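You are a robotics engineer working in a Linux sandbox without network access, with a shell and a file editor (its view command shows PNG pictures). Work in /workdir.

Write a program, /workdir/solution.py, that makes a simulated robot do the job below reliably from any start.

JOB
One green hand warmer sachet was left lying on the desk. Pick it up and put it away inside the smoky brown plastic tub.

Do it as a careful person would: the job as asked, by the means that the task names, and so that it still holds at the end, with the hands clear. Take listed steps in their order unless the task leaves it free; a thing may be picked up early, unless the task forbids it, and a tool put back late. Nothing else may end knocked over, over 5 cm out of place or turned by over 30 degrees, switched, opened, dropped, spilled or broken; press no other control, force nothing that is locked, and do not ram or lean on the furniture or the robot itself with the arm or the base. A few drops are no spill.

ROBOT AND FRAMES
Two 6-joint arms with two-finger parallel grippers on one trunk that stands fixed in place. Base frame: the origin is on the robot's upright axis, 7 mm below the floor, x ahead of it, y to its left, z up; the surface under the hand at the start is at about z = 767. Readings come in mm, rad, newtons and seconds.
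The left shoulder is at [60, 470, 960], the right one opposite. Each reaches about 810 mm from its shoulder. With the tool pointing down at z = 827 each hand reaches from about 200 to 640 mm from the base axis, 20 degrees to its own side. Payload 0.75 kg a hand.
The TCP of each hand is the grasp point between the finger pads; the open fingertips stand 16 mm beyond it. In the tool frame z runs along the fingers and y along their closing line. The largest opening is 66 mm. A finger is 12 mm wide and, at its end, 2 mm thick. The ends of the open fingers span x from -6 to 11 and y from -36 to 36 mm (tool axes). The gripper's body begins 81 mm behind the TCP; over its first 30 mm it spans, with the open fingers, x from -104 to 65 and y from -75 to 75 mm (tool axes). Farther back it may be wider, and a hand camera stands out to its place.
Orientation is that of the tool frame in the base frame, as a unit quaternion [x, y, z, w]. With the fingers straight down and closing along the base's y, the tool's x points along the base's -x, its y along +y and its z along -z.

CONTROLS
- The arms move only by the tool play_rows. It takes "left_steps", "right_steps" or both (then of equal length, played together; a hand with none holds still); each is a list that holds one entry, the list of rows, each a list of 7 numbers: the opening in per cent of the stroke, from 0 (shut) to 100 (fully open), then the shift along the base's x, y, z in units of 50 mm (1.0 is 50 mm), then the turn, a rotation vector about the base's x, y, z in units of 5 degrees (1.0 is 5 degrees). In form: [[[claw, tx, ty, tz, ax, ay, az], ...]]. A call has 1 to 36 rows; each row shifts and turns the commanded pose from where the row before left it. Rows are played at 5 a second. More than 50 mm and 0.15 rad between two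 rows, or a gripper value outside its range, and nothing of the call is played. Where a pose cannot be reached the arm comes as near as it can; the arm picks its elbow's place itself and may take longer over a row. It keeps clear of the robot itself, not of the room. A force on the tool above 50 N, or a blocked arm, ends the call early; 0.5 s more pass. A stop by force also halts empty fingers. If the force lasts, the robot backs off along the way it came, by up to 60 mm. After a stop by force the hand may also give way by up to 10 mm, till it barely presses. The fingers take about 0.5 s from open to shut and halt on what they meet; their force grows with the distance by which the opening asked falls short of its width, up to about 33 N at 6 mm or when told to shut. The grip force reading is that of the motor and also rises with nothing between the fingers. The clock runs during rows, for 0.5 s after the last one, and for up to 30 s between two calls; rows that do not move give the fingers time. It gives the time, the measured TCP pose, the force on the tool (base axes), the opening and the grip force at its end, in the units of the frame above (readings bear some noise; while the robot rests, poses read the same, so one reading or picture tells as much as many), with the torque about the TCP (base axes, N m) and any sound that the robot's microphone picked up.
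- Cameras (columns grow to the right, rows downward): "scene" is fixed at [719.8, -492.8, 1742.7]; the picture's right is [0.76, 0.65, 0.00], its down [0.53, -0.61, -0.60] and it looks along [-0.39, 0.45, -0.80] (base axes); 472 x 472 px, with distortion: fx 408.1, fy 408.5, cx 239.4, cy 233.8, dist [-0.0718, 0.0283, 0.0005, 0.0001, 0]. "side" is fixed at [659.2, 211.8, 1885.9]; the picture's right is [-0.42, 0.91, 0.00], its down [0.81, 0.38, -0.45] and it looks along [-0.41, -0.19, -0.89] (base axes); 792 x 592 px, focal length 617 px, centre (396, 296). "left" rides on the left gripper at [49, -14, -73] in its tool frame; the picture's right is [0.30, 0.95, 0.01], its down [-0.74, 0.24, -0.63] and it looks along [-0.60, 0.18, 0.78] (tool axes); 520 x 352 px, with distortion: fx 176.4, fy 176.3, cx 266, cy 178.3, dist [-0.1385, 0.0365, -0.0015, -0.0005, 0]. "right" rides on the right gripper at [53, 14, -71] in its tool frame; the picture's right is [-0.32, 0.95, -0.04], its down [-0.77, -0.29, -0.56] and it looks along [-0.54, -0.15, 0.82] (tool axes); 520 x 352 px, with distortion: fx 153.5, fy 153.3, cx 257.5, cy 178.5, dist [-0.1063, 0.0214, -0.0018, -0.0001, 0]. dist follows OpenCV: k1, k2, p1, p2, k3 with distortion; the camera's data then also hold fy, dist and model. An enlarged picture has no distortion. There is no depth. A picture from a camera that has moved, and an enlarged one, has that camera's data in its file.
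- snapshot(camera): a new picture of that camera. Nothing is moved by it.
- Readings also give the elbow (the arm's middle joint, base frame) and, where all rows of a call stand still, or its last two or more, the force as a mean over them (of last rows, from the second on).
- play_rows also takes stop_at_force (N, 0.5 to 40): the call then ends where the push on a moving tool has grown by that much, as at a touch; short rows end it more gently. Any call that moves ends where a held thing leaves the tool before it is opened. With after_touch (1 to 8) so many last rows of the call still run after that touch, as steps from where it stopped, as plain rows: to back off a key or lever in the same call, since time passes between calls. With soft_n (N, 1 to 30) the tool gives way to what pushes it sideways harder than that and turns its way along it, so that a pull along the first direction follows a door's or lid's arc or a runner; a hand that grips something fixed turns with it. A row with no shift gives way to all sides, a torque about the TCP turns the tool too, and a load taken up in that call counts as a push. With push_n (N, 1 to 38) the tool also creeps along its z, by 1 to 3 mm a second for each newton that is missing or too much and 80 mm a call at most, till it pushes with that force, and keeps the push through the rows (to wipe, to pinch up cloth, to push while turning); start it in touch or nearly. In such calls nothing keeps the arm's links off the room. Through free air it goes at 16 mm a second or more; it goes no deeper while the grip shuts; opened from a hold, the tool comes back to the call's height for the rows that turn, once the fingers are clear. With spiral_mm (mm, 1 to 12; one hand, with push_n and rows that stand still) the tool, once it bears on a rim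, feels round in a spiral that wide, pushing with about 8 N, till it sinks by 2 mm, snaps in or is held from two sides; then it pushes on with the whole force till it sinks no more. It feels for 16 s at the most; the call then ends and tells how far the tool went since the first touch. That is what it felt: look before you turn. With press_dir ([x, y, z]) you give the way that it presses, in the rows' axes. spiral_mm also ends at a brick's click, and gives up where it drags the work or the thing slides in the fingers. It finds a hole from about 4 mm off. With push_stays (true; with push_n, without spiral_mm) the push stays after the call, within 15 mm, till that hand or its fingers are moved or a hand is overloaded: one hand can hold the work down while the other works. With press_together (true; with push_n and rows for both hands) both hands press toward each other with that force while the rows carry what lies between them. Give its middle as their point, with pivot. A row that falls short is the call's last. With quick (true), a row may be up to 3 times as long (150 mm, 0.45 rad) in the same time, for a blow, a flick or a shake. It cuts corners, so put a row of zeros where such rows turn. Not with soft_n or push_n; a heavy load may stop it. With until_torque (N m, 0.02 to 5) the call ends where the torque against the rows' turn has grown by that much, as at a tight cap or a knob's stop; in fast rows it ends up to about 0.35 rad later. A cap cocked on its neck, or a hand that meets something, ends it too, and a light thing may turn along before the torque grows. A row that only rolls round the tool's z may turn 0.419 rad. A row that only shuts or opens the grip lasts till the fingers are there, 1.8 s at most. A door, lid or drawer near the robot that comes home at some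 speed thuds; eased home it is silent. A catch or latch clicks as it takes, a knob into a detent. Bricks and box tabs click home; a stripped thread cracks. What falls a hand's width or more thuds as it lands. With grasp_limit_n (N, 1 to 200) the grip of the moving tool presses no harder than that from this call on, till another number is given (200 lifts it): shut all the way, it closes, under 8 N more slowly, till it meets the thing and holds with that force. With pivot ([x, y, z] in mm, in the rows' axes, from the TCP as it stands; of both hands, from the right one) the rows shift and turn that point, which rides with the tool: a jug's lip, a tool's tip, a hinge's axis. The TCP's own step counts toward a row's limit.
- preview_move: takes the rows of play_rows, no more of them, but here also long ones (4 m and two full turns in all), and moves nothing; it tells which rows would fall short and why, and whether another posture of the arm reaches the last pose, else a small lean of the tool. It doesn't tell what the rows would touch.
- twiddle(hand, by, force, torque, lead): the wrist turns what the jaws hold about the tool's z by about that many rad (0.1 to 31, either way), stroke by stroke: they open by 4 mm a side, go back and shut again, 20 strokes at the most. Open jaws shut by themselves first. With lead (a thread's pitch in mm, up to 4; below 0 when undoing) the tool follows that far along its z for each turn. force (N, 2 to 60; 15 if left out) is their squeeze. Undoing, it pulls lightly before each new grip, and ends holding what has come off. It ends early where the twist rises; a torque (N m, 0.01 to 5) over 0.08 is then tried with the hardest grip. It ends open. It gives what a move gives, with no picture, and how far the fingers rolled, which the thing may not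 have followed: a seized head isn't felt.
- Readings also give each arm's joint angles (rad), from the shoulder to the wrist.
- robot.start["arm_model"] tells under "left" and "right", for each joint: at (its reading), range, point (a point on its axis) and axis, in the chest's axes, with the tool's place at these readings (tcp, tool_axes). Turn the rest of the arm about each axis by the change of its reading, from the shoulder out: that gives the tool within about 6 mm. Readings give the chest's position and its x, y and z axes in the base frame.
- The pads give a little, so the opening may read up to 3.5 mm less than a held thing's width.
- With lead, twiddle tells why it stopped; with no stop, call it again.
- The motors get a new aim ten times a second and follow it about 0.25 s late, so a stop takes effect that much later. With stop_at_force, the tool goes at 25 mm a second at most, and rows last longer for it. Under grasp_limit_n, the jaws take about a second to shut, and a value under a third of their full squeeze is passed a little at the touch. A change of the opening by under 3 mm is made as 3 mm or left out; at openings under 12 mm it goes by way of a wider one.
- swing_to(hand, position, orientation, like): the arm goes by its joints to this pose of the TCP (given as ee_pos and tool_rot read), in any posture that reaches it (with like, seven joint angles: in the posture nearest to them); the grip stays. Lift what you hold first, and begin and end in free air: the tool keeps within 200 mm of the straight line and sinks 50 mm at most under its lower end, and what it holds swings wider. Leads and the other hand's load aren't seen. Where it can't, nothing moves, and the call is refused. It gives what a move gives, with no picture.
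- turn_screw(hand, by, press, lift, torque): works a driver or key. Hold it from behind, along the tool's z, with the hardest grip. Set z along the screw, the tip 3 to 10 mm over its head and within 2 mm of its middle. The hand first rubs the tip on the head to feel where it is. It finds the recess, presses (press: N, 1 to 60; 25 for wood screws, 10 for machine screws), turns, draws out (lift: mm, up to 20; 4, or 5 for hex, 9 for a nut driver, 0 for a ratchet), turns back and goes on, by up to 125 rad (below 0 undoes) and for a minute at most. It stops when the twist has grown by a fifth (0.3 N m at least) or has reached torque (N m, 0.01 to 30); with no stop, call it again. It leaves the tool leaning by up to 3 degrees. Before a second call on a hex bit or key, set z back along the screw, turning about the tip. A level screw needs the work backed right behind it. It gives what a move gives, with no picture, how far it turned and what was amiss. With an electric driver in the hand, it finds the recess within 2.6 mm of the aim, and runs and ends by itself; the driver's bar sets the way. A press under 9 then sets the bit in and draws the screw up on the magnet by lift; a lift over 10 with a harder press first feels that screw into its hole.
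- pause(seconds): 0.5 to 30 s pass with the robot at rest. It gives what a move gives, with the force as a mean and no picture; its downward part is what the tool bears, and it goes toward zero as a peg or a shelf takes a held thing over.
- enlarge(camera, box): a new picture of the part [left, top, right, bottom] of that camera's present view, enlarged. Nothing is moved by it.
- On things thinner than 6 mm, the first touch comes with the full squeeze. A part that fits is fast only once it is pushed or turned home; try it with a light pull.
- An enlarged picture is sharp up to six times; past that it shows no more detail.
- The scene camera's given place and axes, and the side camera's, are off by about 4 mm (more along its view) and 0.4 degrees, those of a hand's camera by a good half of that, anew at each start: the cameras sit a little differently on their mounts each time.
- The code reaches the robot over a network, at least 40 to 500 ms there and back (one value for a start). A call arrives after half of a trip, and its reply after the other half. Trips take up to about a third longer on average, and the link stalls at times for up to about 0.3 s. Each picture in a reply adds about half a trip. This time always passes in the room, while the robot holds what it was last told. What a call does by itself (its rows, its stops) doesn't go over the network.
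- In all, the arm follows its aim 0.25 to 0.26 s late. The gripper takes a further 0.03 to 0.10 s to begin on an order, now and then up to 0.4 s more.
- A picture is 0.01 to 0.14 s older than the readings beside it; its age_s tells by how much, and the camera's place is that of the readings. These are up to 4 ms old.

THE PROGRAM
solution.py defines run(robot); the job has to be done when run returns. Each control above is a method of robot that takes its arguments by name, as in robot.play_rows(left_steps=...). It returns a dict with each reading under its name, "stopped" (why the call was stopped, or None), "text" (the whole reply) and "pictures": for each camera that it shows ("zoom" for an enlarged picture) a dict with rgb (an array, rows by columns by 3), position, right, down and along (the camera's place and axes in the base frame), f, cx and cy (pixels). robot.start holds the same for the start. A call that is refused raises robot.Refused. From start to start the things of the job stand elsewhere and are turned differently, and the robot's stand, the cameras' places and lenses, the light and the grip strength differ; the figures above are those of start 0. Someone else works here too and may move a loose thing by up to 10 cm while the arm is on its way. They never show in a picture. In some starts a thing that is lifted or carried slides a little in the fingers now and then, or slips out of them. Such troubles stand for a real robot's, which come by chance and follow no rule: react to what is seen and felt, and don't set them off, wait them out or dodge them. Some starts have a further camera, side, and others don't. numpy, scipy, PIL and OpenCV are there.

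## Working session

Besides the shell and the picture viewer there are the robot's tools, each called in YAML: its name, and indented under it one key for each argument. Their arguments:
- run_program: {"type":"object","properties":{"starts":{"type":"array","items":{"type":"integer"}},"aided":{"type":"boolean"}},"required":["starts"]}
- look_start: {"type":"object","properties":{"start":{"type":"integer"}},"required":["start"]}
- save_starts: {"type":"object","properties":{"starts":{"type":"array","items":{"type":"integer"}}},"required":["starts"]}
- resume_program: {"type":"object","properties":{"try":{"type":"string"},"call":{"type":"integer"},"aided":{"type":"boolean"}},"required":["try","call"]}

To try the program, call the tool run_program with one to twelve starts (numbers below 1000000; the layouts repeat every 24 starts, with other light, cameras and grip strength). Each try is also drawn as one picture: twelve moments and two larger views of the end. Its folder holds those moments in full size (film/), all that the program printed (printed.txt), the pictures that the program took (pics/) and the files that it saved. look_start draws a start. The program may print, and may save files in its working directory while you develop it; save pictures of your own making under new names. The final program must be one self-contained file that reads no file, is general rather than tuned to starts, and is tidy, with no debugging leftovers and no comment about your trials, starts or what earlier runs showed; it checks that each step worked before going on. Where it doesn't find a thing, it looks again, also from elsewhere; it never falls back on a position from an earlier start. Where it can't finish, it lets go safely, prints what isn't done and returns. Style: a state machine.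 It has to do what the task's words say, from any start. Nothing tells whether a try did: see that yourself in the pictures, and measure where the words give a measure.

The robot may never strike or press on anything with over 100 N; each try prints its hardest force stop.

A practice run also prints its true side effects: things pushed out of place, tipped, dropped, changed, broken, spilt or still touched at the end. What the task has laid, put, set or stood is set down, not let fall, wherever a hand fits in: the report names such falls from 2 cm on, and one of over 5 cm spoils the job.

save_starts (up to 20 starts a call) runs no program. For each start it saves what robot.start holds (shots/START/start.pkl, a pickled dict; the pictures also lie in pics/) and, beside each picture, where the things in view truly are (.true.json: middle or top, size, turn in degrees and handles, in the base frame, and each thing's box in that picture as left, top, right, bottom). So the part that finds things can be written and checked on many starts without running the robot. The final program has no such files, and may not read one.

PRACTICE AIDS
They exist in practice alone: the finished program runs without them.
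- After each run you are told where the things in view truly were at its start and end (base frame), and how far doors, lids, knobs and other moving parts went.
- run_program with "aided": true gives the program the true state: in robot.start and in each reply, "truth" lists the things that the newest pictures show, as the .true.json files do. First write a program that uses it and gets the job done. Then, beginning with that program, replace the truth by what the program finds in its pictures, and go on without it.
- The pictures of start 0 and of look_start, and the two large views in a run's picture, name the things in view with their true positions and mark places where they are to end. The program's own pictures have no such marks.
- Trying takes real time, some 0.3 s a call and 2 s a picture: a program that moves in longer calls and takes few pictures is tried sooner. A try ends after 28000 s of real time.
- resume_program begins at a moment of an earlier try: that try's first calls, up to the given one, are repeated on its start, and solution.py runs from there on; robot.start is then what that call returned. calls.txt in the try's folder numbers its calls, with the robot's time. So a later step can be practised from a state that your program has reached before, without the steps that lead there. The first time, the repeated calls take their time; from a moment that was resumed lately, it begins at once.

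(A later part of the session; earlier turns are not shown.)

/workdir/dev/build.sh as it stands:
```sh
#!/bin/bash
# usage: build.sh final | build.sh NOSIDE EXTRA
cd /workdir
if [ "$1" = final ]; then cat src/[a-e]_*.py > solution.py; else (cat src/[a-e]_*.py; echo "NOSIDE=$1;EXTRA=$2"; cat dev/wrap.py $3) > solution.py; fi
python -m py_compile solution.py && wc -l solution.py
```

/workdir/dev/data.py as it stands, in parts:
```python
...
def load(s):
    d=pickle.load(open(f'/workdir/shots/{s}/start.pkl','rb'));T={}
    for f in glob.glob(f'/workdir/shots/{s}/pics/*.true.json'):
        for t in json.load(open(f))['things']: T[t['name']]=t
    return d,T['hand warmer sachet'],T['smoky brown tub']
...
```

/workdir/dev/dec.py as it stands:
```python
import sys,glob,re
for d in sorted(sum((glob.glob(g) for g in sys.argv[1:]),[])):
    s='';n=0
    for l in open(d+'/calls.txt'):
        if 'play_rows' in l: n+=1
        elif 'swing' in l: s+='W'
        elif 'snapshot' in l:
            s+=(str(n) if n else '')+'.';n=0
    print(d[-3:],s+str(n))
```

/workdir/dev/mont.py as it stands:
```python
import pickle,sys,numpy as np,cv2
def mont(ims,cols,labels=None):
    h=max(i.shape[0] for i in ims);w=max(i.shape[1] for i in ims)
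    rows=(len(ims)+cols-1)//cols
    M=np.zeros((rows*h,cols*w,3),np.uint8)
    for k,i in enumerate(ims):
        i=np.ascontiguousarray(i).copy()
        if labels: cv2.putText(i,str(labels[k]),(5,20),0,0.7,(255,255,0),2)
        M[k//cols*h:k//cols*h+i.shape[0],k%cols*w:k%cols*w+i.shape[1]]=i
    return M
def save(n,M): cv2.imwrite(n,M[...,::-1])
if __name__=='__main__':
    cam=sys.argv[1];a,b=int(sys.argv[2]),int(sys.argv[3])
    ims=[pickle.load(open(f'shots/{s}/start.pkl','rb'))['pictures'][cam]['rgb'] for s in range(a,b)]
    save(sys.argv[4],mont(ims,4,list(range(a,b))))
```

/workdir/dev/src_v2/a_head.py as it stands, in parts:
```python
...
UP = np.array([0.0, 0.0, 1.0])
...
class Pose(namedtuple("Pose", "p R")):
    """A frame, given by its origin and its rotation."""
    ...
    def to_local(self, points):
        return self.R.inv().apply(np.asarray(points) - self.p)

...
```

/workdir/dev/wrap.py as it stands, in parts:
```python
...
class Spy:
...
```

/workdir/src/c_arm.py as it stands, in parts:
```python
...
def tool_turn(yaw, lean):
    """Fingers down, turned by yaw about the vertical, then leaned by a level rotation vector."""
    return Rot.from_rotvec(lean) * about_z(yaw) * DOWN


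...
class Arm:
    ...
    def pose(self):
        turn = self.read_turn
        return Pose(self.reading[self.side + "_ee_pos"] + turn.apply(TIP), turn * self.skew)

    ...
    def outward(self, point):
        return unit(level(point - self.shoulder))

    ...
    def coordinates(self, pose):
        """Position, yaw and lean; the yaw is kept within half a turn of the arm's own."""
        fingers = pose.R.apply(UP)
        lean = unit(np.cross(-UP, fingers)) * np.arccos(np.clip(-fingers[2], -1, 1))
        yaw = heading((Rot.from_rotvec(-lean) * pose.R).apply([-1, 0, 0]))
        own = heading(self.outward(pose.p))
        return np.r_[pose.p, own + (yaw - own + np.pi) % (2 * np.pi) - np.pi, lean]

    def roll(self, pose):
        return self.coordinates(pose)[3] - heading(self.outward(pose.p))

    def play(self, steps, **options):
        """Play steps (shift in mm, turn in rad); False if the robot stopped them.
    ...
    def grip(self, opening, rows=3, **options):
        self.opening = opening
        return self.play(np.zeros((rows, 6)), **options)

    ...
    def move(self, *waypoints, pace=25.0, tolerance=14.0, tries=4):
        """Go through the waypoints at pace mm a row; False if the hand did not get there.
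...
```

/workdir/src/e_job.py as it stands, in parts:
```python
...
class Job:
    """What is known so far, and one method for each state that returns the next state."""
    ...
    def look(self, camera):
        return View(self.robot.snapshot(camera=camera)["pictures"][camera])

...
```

run_program:
  starts: [636,637,638,639,640,641,642,643,644,645,646,647]

```text
start 636: the program ran to its end; ended at 124 s after 92 calls; force stops 0; side effects: warmer was dropped, not set down; hand warmer sachet was let fall 18 cm into its place; picture: runs/068_start636/film.png
truly, at the start (base frame, mm): hand warmer sachet middle [401.0, -529.0, 759.0], turned 140.0 degrees; smoky brown tub middle [337.0, -221.0, 817.0], turned 23.0 degrees; lid middle [688.0, -363.0, 966.0], turned -87.0 degrees; mug middle [532.0, -391.0, 803.0], turned -159.0 degrees
truly, at the end (base frame, mm): hand warmer sachet middle [358.0, -211.0, 766.0]; smoky brown tub middle [339.0, -219.0, 817.0], turned 24.0 degrees
truly, parts that move: side unit top drawer slides from 0 (shut) to 360 (open) mm: 43.3 at the start, 43.3 to 43.3 on the way, 43.3 at the end; desk fan speed dial turns from 0 (shut) to 120 (open) degrees: 0 at the start, 0 to 0 on the way, 0 at the end; desk fan vanes turns from 0 (shut) to 180 (open) degrees: 0 at the start, 0 to 0 on the way, 0 at the end; side unit middle drawer slides from 0 (shut) to 360 (open) mm: 0 at the start, 0 to 0 on the way, 0 at the end; desk lamp switch slides from 0 (shut) to 2 (open) mm: -0 at the start, -0 to -0 on the way, -0 at the end; kitchen scale tare button slides from 0 (shut) to 2 (open) mm: -0 at the start, -0 to -0 on the way, -0 at the end
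Done: the sachet lies in the tub.

start 637: the program ran to its end; ended at 70 s after 57 calls; force stops 0; side effects: none; picture: runs/068_start637/film.png
truly, at the start (base frame, mm): hand warmer sachet middle [551.0, -186.0, 755.0], turned -103.0 degrees; smoky brown tub middle [386.0, 12.0, 813.0], turned 136.0 degrees
truly, at the end (base frame, mm): hand warmer sachet middle [412.0, -15.0, 761.0]; smoky brown tub middle [386.0, 12.0, 813.0], turned 136.0 degrees
truly, parts that move: side unit top drawer slides from 0 (shut) to 360 (open) mm: 0 at the start, 0 to 0 on the way, 0 at the end; side unit middle drawer slides from 0 (shut) to 360 (open) mm: 0 at the start, 0 to 0 on the way, 0 at the end
Done: the sachet lies in the tub.

start 638: the program ran to its end; ended at 200 s after 128 calls; force stops 0; side effects: warmer was dropped, not set down; hand warmer sachet was let fall 19 cm into its place; picture: runs/068_start638/film.png
truly, at the start (base frame, mm): hand warmer sachet middle [610.0, -140.0, 767.0], turned -171.0 degrees; smoky brown tub middle [517.0, 51.0, 825.0], turned -141.0 degrees
truly, at the end (base frame, mm): hand warmer sachet middle [495.0, 24.0, 773.0]; smoky brown tub middle [517.0, 51.0, 825.0], turned -141.0 degrees
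truly, parts that move: side unit top drawer slides from 0 (shut) to 360 (open) mm: 0 at the start, 0 to 0 on the way, 0 at the end; side unit middle drawer slides from 0 (shut) to 360 (open) mm: 0 at the start, 0 to 0 on the way, 0 at the end; desk fan vanes turns from 0 (shut) to 180 (open) degrees: 0 at the start, 0 to 0 on the way, 0 at the end; desk fan speed dial turns from 0 (shut) to 120 (open) degrees: 0 at the start, 0 to 0 on the way, 0 at the end
Done: the sachet lies in the tub.

start 639: the program ran to its end; ended at 71 s after 58 calls; force stops 0; side effects: none; picture: runs/068_start639/film.png
truly, at the start (base frame, mm): hand warmer sachet middle [559.0, -177.0, 773.0], turned 160.0 degrees; smoky brown tub middle [424.0, -4.0, 830.0], turned 140.0 degrees
truly, at the end (base frame, mm): hand warmer sachet middle [413.0, 8.0, 778.0]; smoky brown tub middle [424.0, -4.0, 830.0], turned 140.0 degrees
truly, parts that move: side unit top drawer slides from 0 (shut) to 360 (open) mm: 0 at the start, 0 to 0 on the way, 0 at the end; side unit middle drawer slides from 0 (shut) to 360 (open) mm: 54.7 at the start, 54.7 to 54.7 on the way, 54.7 at the end; desk fan speed dial turns from 0 (shut) to 120 (open) degrees: 0 at the start, 0 to 0 on the way, 0 at the end
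Done: the sachet lies in the tub.

start 640: the program ran to its end; ended at 64 s after 36 calls; force stops 0; side effects: warmer was dropped, not set down; hand warmer sachet was let fall 17 cm into its place; picture: runs/068_start640/film.png
truly, at the start (base frame, mm): hand warmer sachet middle [648.0, -113.0, 754.0], turned 29.0 degrees; smoky brown tub middle [471.0, 46.0, 812.0], turned 57.0 degrees; lid middle [757.0, 183.0, 961.0], turned -98.0 degrees
truly, at the end (base frame, mm): hand warmer sachet middle [429.0, 9.0, 774.0]; smoky brown tub middle [471.0, 46.0, 812.0], turned 57.0 degrees
truly, parts that move: side unit top drawer slides from 0 (shut) to 360 (open) mm: 0 at the start, 0 to 0 on the way, 0 at the end; desk fan speed dial turns from 0 (shut) to 120 (open) degrees: 0 at the start, 0 to 0 on the way, 0 at the end; desk fan vanes turns from 0 (shut) to 180 (open) degrees: 0 at the start, 0 to 0 on the way, 0 at the end; side unit middle drawer slides from 0 (shut) to 360 (open) mm: 0 at the start, 0 to 0 on the way, 0 at the end; desk lamp switch slides from 0 (shut) to 2 (open) mm: -0 at the start, -0 to -0 on the way, -0 at the end
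Done: the sachet lies in the tub.

start 641: the program ran to its end; ended at 82 s after 68 calls; force stops 0; side effects: none; picture: runs/068_start641/film.png
truly, at the start (base frame, mm): hand warmer sachet middle [517.0, -37.0, 758.0], turned -50.0 degrees; smoky brown tub middle [384.0, 66.0, 816.0], turned 40.0 degrees
truly, at the end (base frame, mm): hand warmer sachet middle [384.0, 73.0, 781.0]; smoky brown tub middle [382.0, 67.0, 816.0], turned 41.0 degrees
truly, parts that move: side unit top drawer slides from 0 (shut) to 360 (open) mm: 0 at the start, 0 to 0 on the way, 0 at the end; side unit middle drawer slides from 0 (shut) to 360 (open) mm: 0 at the start, 0 to 0 on the way, 0 at the end; desk fan speed dial turns from 0 (shut) to 120 (open) degrees: 0 at the start, 0 to 0 on the way, 0 at the end; desk fan vanes turns from 0 (shut) to 180 (open) degrees: 0 at the start, 0 to 0 on the way, 0 at the end; desk lamp switch slides from 0 (shut) to 2 (open) mm: -0 at the start, -0 to -0 on the way, -0 at the end
Done: the sachet lies in the tub.

start 642: the program ran to its end; ended at 241 s after 175 calls; force stops 0; side effects: none; picture: runs/068_start642/film.png
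truly, at the start (base frame, mm): hand warmer sachet middle [489.0, -120.0, 755.0], turned -37.0 degrees; smoky brown tub middle [406.0, 70.0, 813.0], turned -121.0 degrees
truly, at the end (base frame, mm): hand warmer sachet middle [432.0, 104.0, 761.0]; smoky brown tub middle [406.0, 70.0, 813.0], turned -121.0 degrees
truly, parts that move: side unit top drawer slides from 0 (shut) to 360 (open) mm: 55 at the start, 55 to 55 on the way, 55 at the end; desk fan speed dial turns from 0 (shut) to 120 (open) degrees: 0 at the start, 0 to 0 on the way, 0 at the end; side unit middle drawer slides from 0 (shut) to 360 (open) mm: 61.4 at the start, 61.4 to 61.4 on the way, 61.4 at the end; desk lamp switch slides from 0 (shut) to 2 (open) mm: -0 at the start, -0 to -0 on the way, -0 at the end
Done: the sachet lies in the tub.

start 643: the program ran to its end; ended at 117 s after 71 calls; force stops 0; side effects: none; picture: runs/068_start643/film.png
truly, at the start (base frame, mm): hand warmer sachet middle [579.0, -206.0, 762.0], turned -87.0 degrees; smoky brown tub middle [443.0, 48.0, 820.0], turned -139.0 degrees
truly, at the end (base frame, mm): hand warmer sachet middle [471.0, 67.0, 769.0]; smoky brown tub middle [443.0, 48.0, 820.0], turned -139.0 degrees
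truly, parts that move: side unit top drawer slides from 0 (shut) to 360 (open) mm: 0 at the start, 0 to 0 on the way, 0 at the end; side unit middle drawer slides from 0 (shut) to 360 (open) mm: 0 at the start, 0 to 0 on the way, 0 at the end; desk fan vanes turns from 0 (shut) to 180 (open) degrees: 0 at the start, 0 to 0 on the way, 0 at the end; desk fan speed dial turns from 0 (shut) to 120 (open) degrees: 0 at the start, 0 to 0 on the way, 0 at the end; desk lamp switch slides from 0 (shut) to 2 (open) mm: -0 at the start, -0 to -0 on the way, -0 at the end
Done: the sachet lies in the tub.

start 644: the program ran to its end; ended at 208 s after 166 calls; force stops 0; side effects: none; picture: runs/068_start644/film.png
truly, at the start (base frame, mm): hand warmer sachet middle [524.0, -55.0, 769.0], turned -59.0 degrees; smoky brown tub middle [397.0, 122.0, 826.0], turned -135.0 degrees
truly, at the end (base frame, mm): hand warmer sachet middle [398.0, 124.0, 776.0]; smoky brown tub middle [408.0, 130.0, 826.0], turned -136.0 degrees
truly, parts that move: side unit top drawer slides from 0 (shut) to 360 (open) mm: 0 at the start, 0 to 0 on the way, 0 at the end; side unit middle drawer slides from 0 (shut) to 360 (open) mm: 32.2 at the start, 32.2 to 32.2 on the way, 32.2 at the end; desk fan speed dial turns from 0 (shut) to 120 (open) degrees: 0 at the start, 0 to 0 on the way, 0 at the end
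Done: the sachet lies in the tub.

start 645: the program ran to its end; ended at 70 s after 57 calls; force stops 0; side effects: none; picture: runs/068_start645/film.png
truly, at the start (base frame, mm): hand warmer sachet middle [609.0, -107.0, 773.0], turned 59.0 degrees; smoky brown tub middle [355.0, 100.0, 830.0], turned 42.0 degrees; mug middle [644.0, 114.0, 817.0], turned -122.0 degrees; lid middle [738.0, 292.0, 979.0], turned -100.0 degrees
truly, at the end (base frame, mm): hand warmer sachet middle [382.0, 134.0, 782.0]; smoky brown tub middle [355.0, 101.0, 830.0], turned 42.0 degrees; desk lamp middle [605.0, 392.0, 997.0], turned -38.0 degrees
truly, parts that move: side unit top drawer slides from 0 (shut) to 360 (open) mm: 0 at the start, 0 to 0 on the way, 0 at the end; desk fan speed dial turns from 0 (shut) to 120 (open) degrees: 0 at the start, 0 to 0 on the way, 0 at the end; side unit middle drawer slides from 0 (shut) to 360 (open) mm: 0 at the start, 0 to 0 on the way, 0 at the end; desk fan vanes turns from 0 (shut) to 180 (open) degrees: 0 at the start, 0 to 0 on the way, 0 at the end; desk lamp switch slides from 0 (shut) to 2 (open) mm: -0 at the start, -0 to -0 on the way, -0 at the end
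Done: the sachet lies in the tub.

start 646: the program ran to its end; ended at 88 s after 69 calls; force stops 0; side effects: none; picture: runs/068_start646/film.png
truly, at the start (base frame, mm): hand warmer sachet middle [634.0, -131.0, 772.0], turned -23.0 degrees; smoky brown tub middle [478.0, 21.0, 830.0], turned 125.0 degrees
truly, at the end (base frame, mm): hand warmer sachet middle [461.0, 47.0, 780.0]; smoky brown tub middle [478.0, 21.0, 830.0], turned 125.0 degrees
truly, parts that move: side unit top drawer slides from 0 (shut) to 360 (open) mm: 0 at the start, 0 to 0 on the way, 0 at the end; desk fan speed dial turns from 0 (shut) to 120 (open) degrees: 0 at the start, 0 to 0 on the way, 0 at the end; side unit middle drawer slides from 0 (shut) to 360 (open) mm: 0 at the start, 0 to 0 on the way, 0 at the end; desk fan vanes turns from 0 (shut) to 180 (open) degrees: 0 at the start, 0 to 0 on the way, 0 at the end
Done: the sachet lies in the tub.

start 647: the program ran to its end; ended at 95 s after 58 calls; force stops 0; side effects: none; picture: runs/068_start647/film.png
truly, at the start (base frame, mm): hand warmer sachet middle [599.0, -51.0, 763.0], turned 132.0 degrees; smoky brown tub middle [401.0, 91.0, 821.0], turned 51.0 degrees; lid middle [723.0, 208.0, 970.0], turned -61.0 degrees; mug middle [677.0, 87.0, 807.0], turned -76.0 degrees
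truly, at the end (base frame, mm): hand warmer sachet middle [427.0, 133.0, 771.0]; smoky brown tub middle [415.0, 100.0, 821.0], turned 50.0 degrees
truly, parts that move: side unit top drawer slides from 0 (shut) to 360 (open) mm: 0 at the start, 0 to 0 on the way, 0 at the end; desk fan speed dial turns from 0 (shut) to 120 (open) degrees: 0 at the start, 0 to 0 on the way, 0 at the end; side unit middle drawer slides from 0 (shut) to 360 (open) mm: 0 at the start, 0 to 0 on the way, 0 at the end; desk fan vanes turns from 0 (shut) to 180 (open) degrees: 0 at the start, 0 to 0 on the way, 0 at the end; desk lamp switch slides from 0 (shut) to 2 (open) mm: -0 at the start, -0 to -0 on the way, -0 at the end
Done: the sachet lies in the tub.
```

```bash
cd /workdir && python dev/dec.py 'runs/068_*' | sed -e 's/\.\.\.[78]\.1\.[12]\.1\.[12]\.[12]$//'; for s in 636 638 640; do ls runs/068_start$s/pics | grep 'right.png\|left.png' | cut -c1-3 | tr '\n' ' '; echo; done; python - <<'E'
import sys,json,glob;sys.path.insert(0,'/workdir/dev')
import numpy as np,cv2
from PIL import Image
from mont import *
ims=[];N=[]
for r in ['636','638','640']:
    fs=sorted(glob.glob(f'/workdir/runs/068_start{r}/pics/*right.png'))[3:-1]
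    for f in fs:
        ims.append(cv2.resize(np.array(Image.open(f).convert('RGB'))[0:280,90:450],(225,175),interpolation=cv2.INTER_AREA));N.append(r+' '+f[-13:-10])
save('/workdir/dev/m.png',mont(ims,7,N))
E
```

```text
636 ..2...1...3...1...3.4.1.3..1...1...3.4....2....2....1
637 ..2...1...3.4....2....1....1
638 ..3...1...4...1...1...3.4..1.1.3..1...1...4.4.1.3..1...1...3.5....1....3....1
639 ..2...1...3.4....1....2....1
640 ..2...1...3.4....2.1.3..1.1
641 ..2...1...4...1...3.4....1....2....1
642 ..2...1...3.6..1.1.3..1...1...3.4..1...2.1.3..1...1...3.7..1.1.3..1...1...3.6.1.3..1...1...3.4.....2....1....1
643 ..2...1...4...1...3.4....2....1....1...9.1.2.1.3.1
644 ..2...1...1...4.5.1.3..1...1...3.4.1.3..1...1...1...4.2...2...3.2...2...1.4..1...1...1...3.5....2....2....1
645 ..2...1...3.4....2....1....1
646 ..2...1...4...1...3.4....1....2....1
647 ..2...1...3.5....1....2....1
000 000 006 010 017 021 028 034 037 046 050 057 063 064 070 071 076 077 081 093 096 098 100 104 
000 000 008 012 020 024 028 035 041 042 044 047 056 060 068 074 077 086 090 096 104 105 109 110 116 117 121 131 134 137 139 143 
000 000 006 011 018 024 025 030 033 043 
```

View /workdir/dev/m.png

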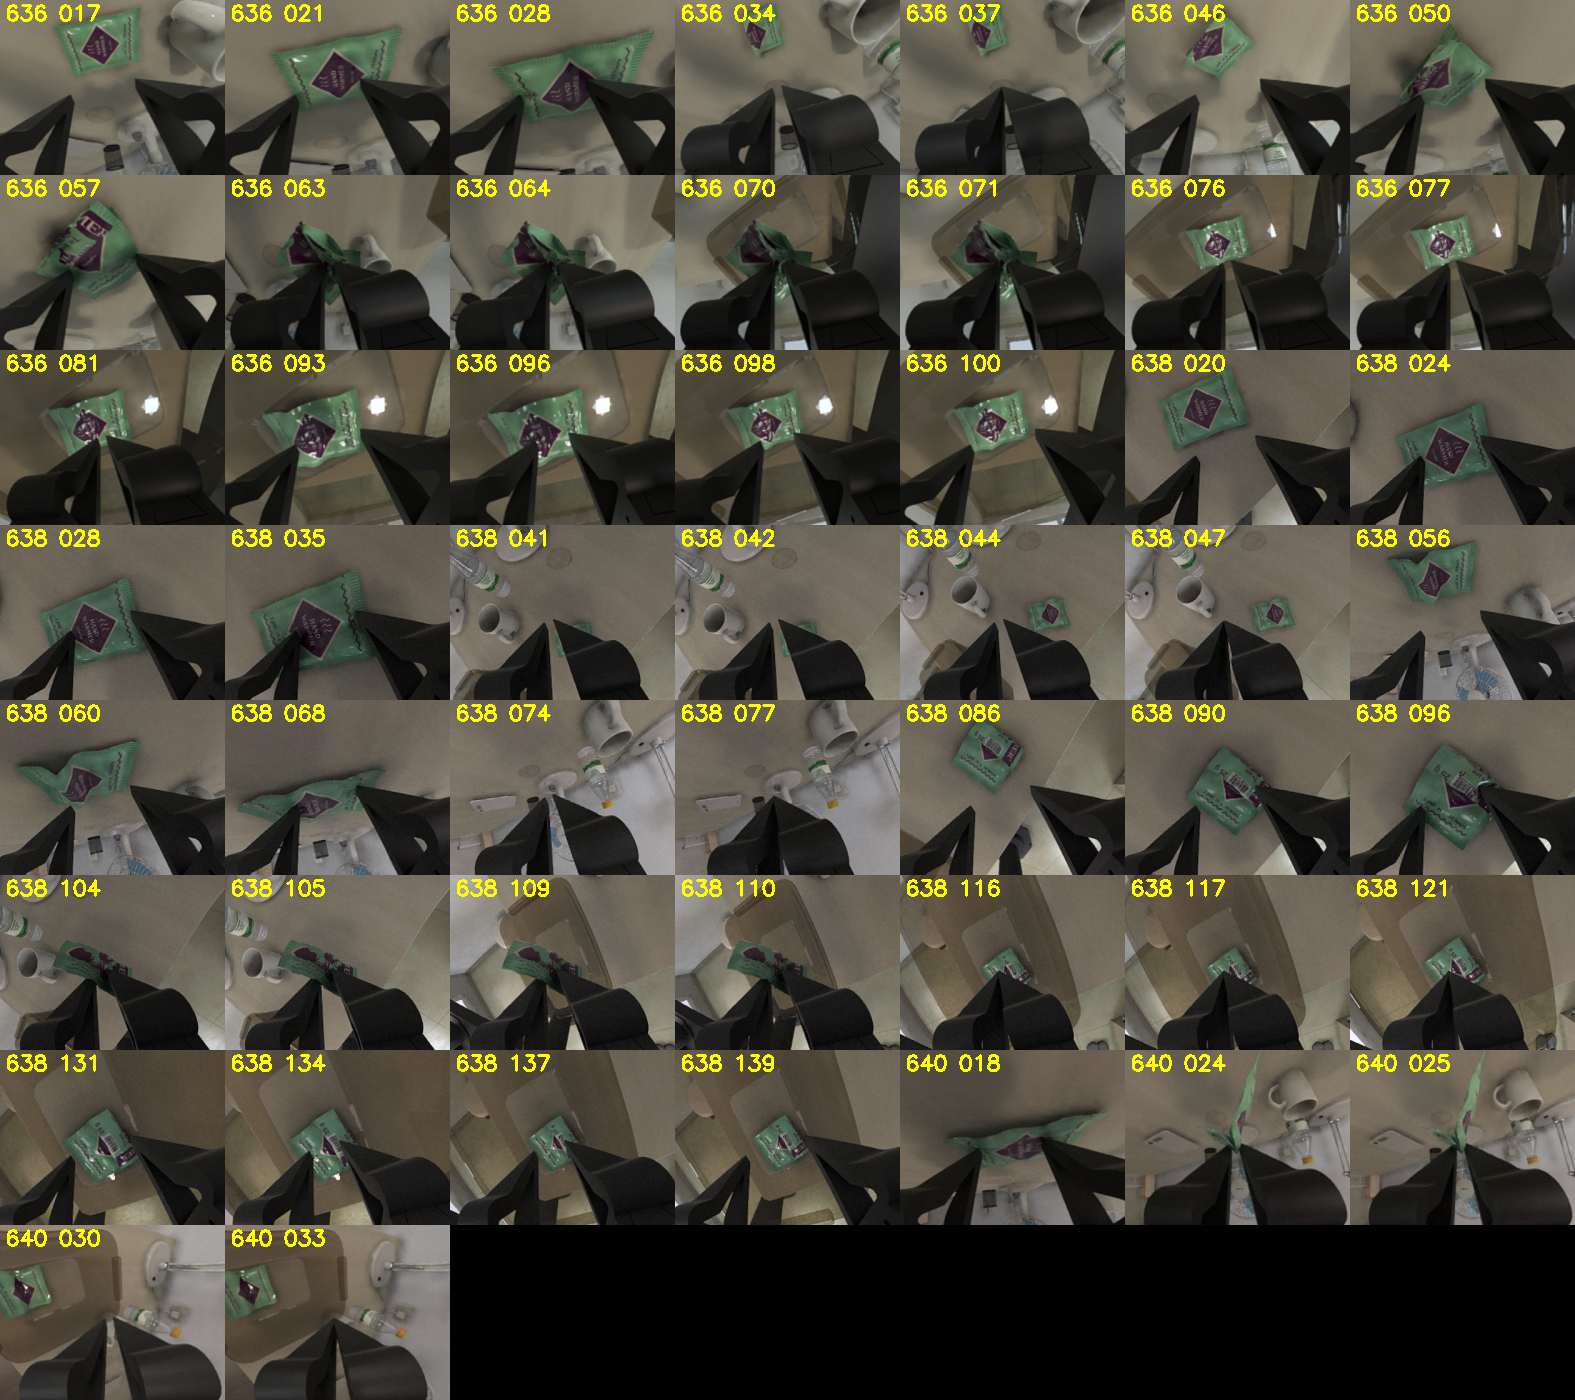

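```bash
cd /workdir && python - <<'E'
import glob,collections,numpy as np
C=collections.defaultdict(list)
for f in sorted(glob.glob('runs/04[456]*/res.txt')):
    s=[]
    for l in open(f):
        w=l.split()
        if 'hang' not in w: continue
        i=w.index('hang');h,h2=int(w[i+1]),int(w[i+2])
        s.append(w[0]+('m' if h>75 else 'L(%d)'%h) if max(h,h2)>75 else '+')
        if max(h,h2)<=75: C[w[0]].append((h,h2-h))
    print(f[5:8],f[14:17],*s)
for k,v in C.items():
    v=np.array(v);print(k,len(v),'hang',np.percentile(v[:,0],[10,50,90]),'creep',np.percentile(v[:,1],[10,50,75,90,100]))
E
for s in 636 638 640; do awk '{printf "%s%s ", $2, substr($4,1,1)}' runs/068_start$s/calls.txt | cut -c1-900; echo; done; cat runs/068_start636/printed.txt | cut -c1-300; python - <<'E'
import json,glob
f=sorted(glob.glob('/workdir/shots/*/pics/*scene*.true.json'))[0]
d=json.load(open(f));d=d if isinstance(d,list) else d.get('things',d)
for t in d:
    if 'sachet' in t['name']: print(t)
E
```

```text
044 125 + d6m + op66L(24) + + + + + +
044 312 g5m g3m d6m + op66m + g5m + + lim3L(47) + +
044 315 + + + op66m + g5L(3) + + + + + g5L(17)
044 319 + + + + + + + + + +
044 322 + + + + + g3m
044 323 + + + + + + + + + + + +
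045 336 g8wm + + g8wm + + g8wm + + + + +
045 337 + + + + + + + + + curL(25) + +
045 338 + + + + + + + + + g8m + +
045 339 + + + + + + +
045 340 + + + + + + curL(22) g8m + curL(26) + +
045 341 + + g8wm + + + + + + + + +
045 342 + g8wm + + + + + + + + g8wm +
045 343 + + + + + + + + + + + +
045 344 + + + + + + + + + + + +
045 346 g8m g8wm + g8m + + +
045 347 + + + + + + + + + + + +
045 348 g8wm + g8m + + + + + + + + g8m
046 336 d8m + + d8m g8m g6m d8m g8m g6m
046 342 + + + + +
046 346 + + + + + g8L(22) +
046 348 + g8m + d8m + g6m + +
046 349 + + + d8m + + + + +
046 351 g6L(38)
046 354 + + d8m + + d8m + g6L(36) +
046 358 + + + + +
046 360 + g8m + d8m g8m +
046 372 + + + d8m g8m + + g8L(17) g6m
g3 9 hang [ 8.8 24.  31.4] creep [-0.2  0.   1.   1.6  4. ]
lim3 10 hang [ 8.  18.5 23.2] creep [-1.   0.   1.   1.4  5. ]
g8 61 hang [11. 21. 30.] creep [ 0.  1.  1.  3. 11.]
g5 6 hang [ 6.  17.5 27. ] creep [-0.5  0.5  1.   1.   1. ]
d6 9 hang [12.4 16.  25.6] creep [0.  1.  3.  5.2 6. ]
op66 7 hang [13.6 24.  27.6] creep [-2.2 -1.   0.   0.   0. ]
cur 42 hang [ 9.3 22.  29.9] creep [-1.   1.   3.   8.9 18. ]
g8w 36 hang [ 9.  21.5 27. ] creep [-1.  1.  1.  5. 29.]
g6 18 hang [14.1 20.5 28.3] creep [-1.   0.5  1.   3.6  6. ]
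d8 14 hang [13.5 22.5 32.4] creep [0.3 1.5 2.  3.7 5. ]
0.2s 0.5s 6.8p 10.8p 11.0s 11.3s 11.7s 14.4p 14.7s 15.0s 15.4s 18.5p 19.6p 23.3p 23.5s 23.8s 24.2s 26.9p 27.2s 27.5s 27.9s 29.8p 31.6p 33.8p 34.0s 36.1p 37.6p 39.7p 42.8p 43.0s 45.3p 45.5s 47.5p 49.1p 52.0p 52.2s 52.6s 61.6p 61.8s 62.2s 62.5s 65.3p 65.5s 65.9s 66.2s 68.2p 69.9p 71.7p 71.9s 74.0p 75.1p 76.7p 80.1p 80.3s 80.6s 81.0s 81.3s 86.0p 87.2p 87.4s 87.7s 88.7s 89.0s 90.5p 92.8p 93.0s 93.4s 94.3s 94.6s 97.2p 97.4s 97.7s 98.1s 100.6p 101.7p 102.9p 104.0p 105.2p 106.3p 107.6p 108.8p 109.0s 110.3p 110.6s 112.6p 112.8s 114.1p 114.3s 116.8p 118.0p 118.2s 123.5p 

0.1s 0.4s 10.1p 18.2p 19.3p 19.6s 19.9s 20.2s 22.9p 23.0s 23.4s 23.6s 26.5p 27.9p 32.9p 34.2p 34.5s 34.8s 35.1s 38.2p 38.4s 38.6s 38.9s 41.0p 41.3s 41.6s 41.9s 43.8p 46.0p 47.8p 48.0s 50.7p 52.3p 55.9p 57.4p 57.6s 57.9s 60.1p 60.3s 62.5p 62.8s 64.9p 66.4p 73.9p 74.0s 74.4s 87.9p 88.2s 88.5s 88.8s 91.3p 91.6s 91.9s 92.2s 94.1p 95.8p 97.6p 99.3p 99.5s 101.5p 103.0p 106.5p 107.7p 107.8s 110.0p 110.2s 112.2p 113.7p 118.6p 118.8s 119.2s 132.3p 132.5s 132.8s 133.1s 136.0p 136.2s 136.6s 136.9s 138.8p 140.7p 142.4p 142.6s 145.1p 148.2p 149.5p 153.1p 154.6p 154.8s 155.1s 155.4s 155.7s 159.6p 159.8s 160.1s 160.9s 161.2s 163.6p 165.6p 166.7p 166.8s 167.2s 168.0s 168.3s 170.3p 170.5s 170.8s 171.1s 173.2p 174.3p 175.4p 176.5p 177.6p 178.5p 179.7p 179.9s 181.1p 181.3s 183.4p 185.1p 185.4s 186.6p 186.8s 189.2p 190.6p 190.8s 199.2p 200.1p 

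0.1s 0.3s 9.0p 14.0p 14.1s 14.3s 14.5s 17.2p 17.3s 17.5s 17.6s 19.4p 21.0p 22.6p 22.7s 24.6p 25.6p 29.0p 30.0p 30.1s 30.3s 30.4s 30.6s 34.4p 35.4p 35.5s 37.5p 37.6s 39.5p 41.8p 47.0p 47.1s 47.3s 58.2p 58.3s 64.1p 

Done: the sachet lies in the tub.
{'name': 'hand warmer sachet', 'centre': [446.0, -417.0, 771.0], 'size': [82.0, 118.0, 7.0], 'yaw': 78.0, 'tilt': 0, 'foot_top_z': [767.0, 774.0], 'box': [143, 373, 200, 437]}
```

```bash
cd /workdir && cat dev/x_snag.py dev/v5.py | cut -c1-240; grep -n '' runs/068_start640/calls.txt | sed -n '17,26p' | cut -d: -f2 | tr '\n' ';'; sed -n '52,66p' runs/068_start636/calls.txt | tr '\n' ';';  sed -n '88,102p' runs/068_start638/calls.txt | tr '\n' ';'; cat runs/068_start640/pics/030_right.json | tr -d ' \n' | cut -c1-400
```

```text
def run(robot):
    robot.start["pictures"]={c:robot.snapshot(camera=c)["pictures"][c] for c in("right","left","scene")}
    robot.start.setdefault("arm_model",{"right":{"point":[0,[60,-470,0]]},"left":{"point":[0,[60,470,0]]}})
    job=Job(Spy(robot));arm=job.arm;t=job.robot.T['smoky brown tub'];DESK=job.desk=t['centre'][2]-63
    job.tub=Pose(level(t['centre'])+DESK*UP,about_z(np.radians(t['yaw'])));job.place=arm.pose.at_height(DESK+33);arm.opening=60 if arm.width>50 else arm.width;job.expected=job.tub.p
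    st=ST
    while st is not State.DONE and len(PATH)<40:
        job.visits[st]+=1;st=getattr(job,st.name.lower())()
    print(*PATH)
ST=State.SURVEY
17 25.6 s play_rows;18 29.0 s play_rows;19 30.0 s play_rows;20 30.1 s snapshot;21 30.3 s snapshot;22 30.4 s snapshot;23 30.6 s snapshot;24 34.4 s play_rows;25 35.4 s play_rows;26 35.5 s snapshot;52 76.7 s play_rows;53 80.1 s play_rows;54 80.3 s snapshot;55 80.6 s snapshot;56 81.0 s snapshot;57 81.3 s snapshot;58 86.0 s play_rows;59 87.2 s play_rows;60 87.4 s snapshot;61 87.7 s snapshot;62 88.7 s snapshot;63 89.0 s snapshot;64 90.5 s play_rows;65 92.8 s play_rows;66 93.0 s snapshot;88 154.6 s play_rows;89 154.8 s snapshot;90 155.1 s snapshot;91 155.4 s snapshot;92 155.7 s snapshot;93 159.6 s play_rows;94 159.8 s snapshot;95 160.1 s snapshot;96 160.9 s snapshot;97 161.2 s snapshot;98 163.6 s play_rows;99 165.6 s play_rows;100 166.7 s play_rows;101 166.8 s snapshot;102 167.2 s snapshot;{"position":[418.8,48.4,1030.3],"right":[0.5505,0.6338,0.5433],"down":[0.3929,-0.771,0.5012],"along":[0.7366,-0.0625,-0.6734],"f":161.4,"cx":255.5,"cy":177.7,"fy":161.5,"dist":[-0.1156,0.0254,-0.0003,0.0006,0],"model":"radial","age_s":0.046}
```

```bash
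cd /workdir && cat > dev/x_hold.py <<'E'
def run(robot):
    robot.start["pictures"]={c:robot.snapshot(camera=c)["pictures"][c] for c in("right","left","scene")}
    robot.start.setdefault("arm_model",{"right":{"point":[0,[60,-470,0]]},"left":{"point":[0,[60,470,0]]}})
    spy=Spy(robot);job=Job(spy);arm=job.arm;arm.opening=8. if arm.width>5.5 else 0.
    def say(tag):
        arm.look();t=spy.T['hand warmer sachet']
        print(tag,arm.reading['time_s'],arm.pose.to_local(t['centre']).round(),arm.width,arm.grip_force,'HELD!' if arm.reading.get('stopped') else '')
        return np.linalg.norm(arm.pose.to_local(t['centre']))<90
    say('0');print('down in tool',(100*arm.pose.R.inv().apply(-UP)).round(),'corners',*arm.pose.to_local(spy.T['hand warmer sachet']['corners']).round())
    TEST(job,arm,say)
E
cat > dev/v6.py <<'E'
def TEST(job,arm,say):
    for i in range(3):
        arm.grip(arm.opening,12)
        if not say('still'): return
    for i in range(8):
        arm.play([np.r_[0,0,-10 if i%2==0 else 10,0,0,0]]*5+[np.zeros(6)])
        if not say('move'): return
E
dev/build.sh 0 0 "dev/x_hold.py dev/v6.py"
```

```text
1107 solution.py
```

resume_program:
  try: "068_start636"
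  call: 63
  aided: true

```text
start 636: the program ran to its end; ended at 92 s after 6 calls; force stops 0; side effects: warmer was dropped, not set down; hand warmer sachet was let fall 18 cm into its place; picture: runs/069_start636/film.png
truly, at the start (base frame, mm): hand warmer sachet middle [401.0, -529.0, 759.0], turned 140.0 degrees; smoky brown tub middle [337.0, -221.0, 817.0], turned 23.0 degrees; lid middle [688.0, -363.0, 966.0], turned -87.0 degrees; mug middle [532.0, -391.0, 803.0], turned -159.0 degrees
truly, at the end (base frame, mm): hand warmer sachet middle [358.0, -211.0, 766.0]; smoky brown tub middle [339.0, -219.0, 817.0], turned 24.0 degrees; mug middle [532.0, -391.0, 803.0], turned -159.0 degrees; lid middle [688.0, -363.0, 966.0], turned -87.0 degrees; water bottle middle [688.0, -363.0, 862.0], turned -87.0 degrees; side unit top drawer middle [382.0, -378.0, 614.0], slid to 43.3 (shut 0.0, open 360.0); desk lamp middle [691.0, -202.0, 983.0], turned -85.0 degrees
truly, parts that move: side unit top drawer slides from 0 (shut) to 360 (open) mm: 43.3 at the start, 43.3 to 43.3 on the way, 43.3 at the end; desk fan speed dial turns from 0 (shut) to 120 (open) degrees: 0 at the start, 0 to 0 on the way, 0 at the end; desk fan vanes turns from 0 (shut) to 180 (open) degrees: 0 at the start, 0 to 0 on the way, 0 at the end; side unit middle drawer slides from 0 (shut) to 360 (open) mm: 0 at the start, 0 to 0 on the way, 0 at the end
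0 89.0 [-12. -19. 199.] 7.0 0.1 
down in tool [ -1.  -0. 100.] corners [ 24.  38. 204.] [ 32. -70. 198.] [-48. -75. 202.] [-56.  34. 199.]
still 91.7 [-12. -19. 199.] 7.0 0.1 HELD!
```

resume_program:
  try: "068_start638"
  call: 97
  aided: true

```text
start 638: the program ran to its end; ended at 191 s after 26 calls; force stops 0; side effects: warmer is still touched; picture: runs/070_start638/film.png
truly, at the start (base frame, mm): hand warmer sachet middle [610.0, -140.0, 767.0], turned -171.0 degrees; smoky brown tub middle [517.0, 51.0, 825.0], turned -141.0 degrees
truly, at the end (base frame, mm): hand warmer sachet middle [503.0, 26.0, 985.0]; smoky brown tub middle [517.0, 51.0, 825.0], turned -141.0 degrees; mug middle [753.0, 24.0, 811.0], turned -155.0 degrees; lid middle [898.0, 50.0, 974.0], turned -55.0 degrees; side unit top drawer middle [674.0, -32.0, 623.0], slid to 0.0 (shut 0.0, open 360.0); water bottle middle [898.0, 50.0, 870.0], turned -55.0 degrees
truly, parts that move: side unit top drawer slides from 0 (shut) to 360 (open) mm: 0 at the start, 0 to 0 on the way, 0 at the end; side unit middle drawer slides from 0 (shut) to 360 (open) mm: 0 at the start, 0 to 0 on the way, 0 at the end; desk fan speed dial turns from 0 (shut) to 120 (open) degrees: 0 at the start, 0 to 0 on the way, 0 at the end; desk fan vanes turns from 0 (shut) to 180 (open) degrees: 0 at the start, 0 to 0 on the way, 0 at the end
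0 161.2 [4. 6. 5.] 13.1 4.7 
down in tool [-50.  17.  85.] corners [-9. 41. 15.] [ 38. -12.  21.] [ 14. -31.  12.] [-26.  27. -15.]
still 165.7 [4. 6. 5.] 13.1 4.5 
still 169.1 [4. 6. 5.] 13.3 4.6 
still 172.5 [4. 6. 5.] 13.3 4.5 
move 174.7 [4. 6. 5.] 13.3 4.6 
move 176.9 [4. 5. 5.] 13.1 4.3 
move 179.1 [4. 7. 5.] 13.1 4.8 
move 181.4 [4. 6. 5.] 13.1 4.5 
move 183.6 [4. 6. 6.] 13.1 4.2 
move 185.9 [4. 5. 5.] 13.1 5.1 
move 188.1 [4. 6. 5.] 13.1 4.1 
move 190.3 [4. 6. 6.] 13.1 4.0
```

resume_program:
  try: "068_start640"
  call: 23
  aided: true

```text
start 640: the program ran to its end; ended at 41 s after 10 calls; force stops 0; side effects: warmer was dropped, not set down; hand warmer sachet was let fall 18 cm into its place; picture: runs/071_start640/film.png
truly, at the start (base frame, mm): hand warmer sachet middle [648.0, -113.0, 754.0], turned 29.0 degrees; smoky brown tub middle [471.0, 46.0, 812.0], turned 57.0 degrees; lid middle [757.0, 183.0, 961.0], turned -98.0 degrees
truly, at the end (base frame, mm): hand warmer sachet middle [650.0, -149.0, 756.0]; smoky brown tub middle [471.0, 46.0, 812.0], turned 57.0 degrees; mug middle [691.0, 67.0, 798.0], turned -71.0 degrees; lid middle [757.0, 183.0, 961.0], turned -98.0 degrees; water bottle middle [757.0, 183.0, 857.0], turned -98.0 degrees; desk fan vanes middle [980.0, 54.0, 1016.0], turned to 0.0 degrees (shut 0.0, open 180.0); desk fan speed dial middle [961.0, 32.0, 798.0], turned to 0.0 degrees (shut 0.0, open 120.0); side unit top drawer middle [584.0, 19.0, 610.0], slid to 0.0 (shut 0.0, open 360.0); desk fan middle [1006.0, 86.0, 950.0], turned -40.0 degrees
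truly, parts that move: side unit top drawer slides from 0 (shut) to 360 (open) mm: 0 at the start, 0 to 0 on the way, 0 at the end; desk fan speed dial turns from 0 (shut) to 120 (open) degrees: 0 at the start, 0 to 0 on the way, 0 at the end; desk fan vanes turns from 0 (shut) to 180 (open) degrees: 0 at the start, 0 to 0 on the way, 0 at the end; side unit middle drawer slides from 0 (shut) to 360 (open) mm: 0 at the start, 0 to 0 on the way, 0 at the end
0 30.6 [14.  4. 18.] 7.2 1.5 
down in tool [61.  0. 79.] corners [-15. -31.  46.] [19. 35. 74.] [68. 33. 10.] [ 33. -27. -20.]
still 34.4 [16.  5. 18.] 7.2 0.8 
still 37.5 [20.  6. 16.] 7.2 0.4 
still 40.7 [137. -15. 152.] 6.8 0.1
```

```bash
cd /workdir && cat > dev/v6.py <<'E'
def TEST(job,arm,say):
    arm.grip(4,2);say('g4')
    top=arm.pose;c=arm.coordinates(top)
    for i in range(6):
        arm.move(Pose(top.p-(1-i%2)*60*arm.outward(top.p),tool_turn(c[3]+(1-i%2)*.7*-np.sign(arm.roll(top)),c[4:]*(i%2))),pace=12,tries=1);arm.grip(arm.opening,8)
        if not say('move'): return
E
dev/build.sh 0 0 "dev/x_hold.py dev/v6.py"; for r in 067_start616 057_start442 063_start511; do echo $r; awk '{printf "%s%s ", $1, substr($4,1,1)}' runs/$r/calls.txt | cut -c1-260; echo; done
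```

```text
1106 solution.py
067_start616
1s 2s 3p 4p 5s 6s 7s 8p 9s 10s 11s 12p 13p 14s 15p 16p 17p 18p 19s 20s 21s 22p 23p 24s 25p 26s 27p 28p 29p 30s 31s 32p 33s 34s 35s 36p 37s 38s 39s 40p 41p 42p 43s 44p 45p 46p 47p 48s 49p 50s 51p 52p 53p 54s 55s 56p 57s 58s 59s 60p 61s 62s 63s 64p 65p 66s 67p 6

057_start442
1s 2s 3p 4p 5s 6s 7s 8p 9s 10s 11s 12p 13p 14p 15s 16p 17p 18p 19p 20s 21p 22s 23p 24p 25p 26s 27s 28p 29s 30s 31s 32p 33s 34s 35s 36p 37p 38p 39s 40p 41p 42p 43p 44s 45s 46s 47p 48p 49s 50p 51s 52p 53p 54p 55s 56s 57p 58s 59p 

063_start511
1s 2s 3p 4p 5s 6s 7s 8p 9s 10s 11s 12p 13s 14s 15s 16p 17p 18p 19p 20s 21p 22p 23p 24p 25p 26s 27s 28s 29p 30p 31s 32p 33s 34p 35p 36p 37p 38s 39s 40p 41s 42s 43s 44p 45s 46s 47s 48p 49p 50s 51p 52p 53s 54s 55s 56p 57p 58s 59s 60s 61p 62p 63s 64p 65p 66s 67s 6
```

resume_program:
  try: "068_start640"
  call: 20
  aided: true

```text
start 640: the program ran to its end; ended at 42 s after 12 calls; force stops 0; side effects: warmer was dropped, not set down; hand warmer sachet was let fall 21 cm into its place; picture: runs/072_start640/film.png
truly, at the start (base frame, mm): hand warmer sachet middle [648.0, -113.0, 754.0], turned 29.0 degrees; smoky brown tub middle [471.0, 46.0, 812.0], turned 57.0 degrees; lid middle [757.0, 183.0, 961.0], turned -98.0 degrees
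truly, at the end (base frame, mm): hand warmer sachet middle [646.0, -147.0, 756.0]; smoky brown tub middle [471.0, 46.0, 812.0], turned 57.0 degrees; mug middle [691.0, 67.0, 798.0], turned -71.0 degrees; lid middle [757.0, 183.0, 961.0], turned -98.0 degrees; water bottle middle [757.0, 183.0, 857.0], turned -98.0 degrees; desk fan vanes middle [980.0, 54.0, 1016.0], turned to 0.0 degrees (shut 0.0, open 180.0); desk fan speed dial middle [961.0, 32.0, 798.0], turned to 0.0 degrees (shut 0.0, open 120.0); side unit top drawer middle [584.0, 19.0, 610.0], slid to 0.0 (shut 0.0, open 360.0); desk fan middle [1006.0, 86.0, 950.0], turned -40.0 degrees
truly, parts that move: side unit top drawer slides from 0 (shut) to 360 (open) mm: 0 at the start, 0 to 0 on the way, 0 at the end; desk fan speed dial turns from 0 (shut) to 120 (open) degrees: 0 at the start, 0 to 0 on the way, 0 at the end; desk fan vanes turns from 0 (shut) to 180 (open) degrees: 0 at the start, 0 to 0 on the way, 0 at the end; side unit middle drawer slides from 0 (shut) to 360 (open) mm: 0 at the start, 0 to 0 on the way, 0 at the end
0 30.1 [14.  3. 18.] 7.2 0.6 
down in tool [61.  0. 79.] corners [-15. -32.  45.] [21. 33. 73.] [68. 32.  8.] [ 31. -28. -20.]
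g4 32.0 [17.  4. 21.] 4.1 0.7 
move 37.0 [18.  7. 25.] 4.1 0.5 
move 41.8 [167. -23. 163.] 3.8 0.0
```

resume_program:
  try: "068_start636"
  call: 54
  aided: true

```text
start 636: the program ran to its end; ended at 94 s after 12 calls; force stops 0; side effects: warmer was dropped, not set down; hand warmer sachet was let fall 16 cm into its place; picture: runs/073_start636/film.png
truly, at the start (base frame, mm): hand warmer sachet middle [401.0, -529.0, 759.0], turned 140.0 degrees; smoky brown tub middle [337.0, -221.0, 817.0], turned 23.0 degrees; lid middle [688.0, -363.0, 966.0], turned -87.0 degrees; mug middle [532.0, -391.0, 803.0], turned -159.0 degrees
truly, at the end (base frame, mm): hand warmer sachet middle [447.0, -512.0, 762.0]; smoky brown tub middle [337.0, -221.0, 817.0], turned 23.0 degrees; mug middle [532.0, -391.0, 803.0], turned -159.0 degrees; lid middle [688.0, -363.0, 966.0], turned -87.0 degrees; desk fan vanes middle [730.0, -630.0, 1021.0], turned to 0.0 degrees (shut 0.0, open 180.0); water bottle middle [688.0, -363.0, 862.0], turned -87.0 degrees; desk fan speed dial middle [701.0, -632.0, 803.0], turned to 0.0 degrees (shut 0.0, open 120.0); desk fan middle [771.0, -626.0, 955.0], turned -85.0 degrees; side unit top drawer middle [382.0, -378.0, 614.0], slid to 43.3 (shut 0.0, open 360.0); kitchen scale middle [605.0, -869.0, 765.0], turned -90.0 degrees; desk lamp middle [691.0, -202.0, 983.0], turned -85.0 degrees
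truly, parts that move: side unit top drawer slides from 0 (shut) to 360 (open) mm: 43.3 at the start, 43.3 to 43.3 on the way, 43.3 at the end; desk fan speed dial turns from 0 (shut) to 120 (open) degrees: 0 at the start, 0 to 0 on the way, 0 at the end; desk fan vanes turns from 0 (shut) to 180 (open) degrees: 0 at the start, 0 to 0 on the way, 0 at the end; side unit middle drawer slides from 0 (shut) to 360 (open) mm: 0 at the start, 0 to 0 on the way, 0 at the end
0 80.3 [11. -4. -4.] 8.4 4.3 
down in tool [25. -1. 97.] corners [ 27. -42.  -3.] [-45. -14.   1.] [-21.  25.   3.] [ 41.   0. -34.]
g4 83.7 [ 13. -17.  21.] 0.8 20.7 HELD!
move 88.7 [ 11. -21.  19.] 4.2 1.3 
move 93.7 [ 47.  -1. 191.] 3.9 0.2
```

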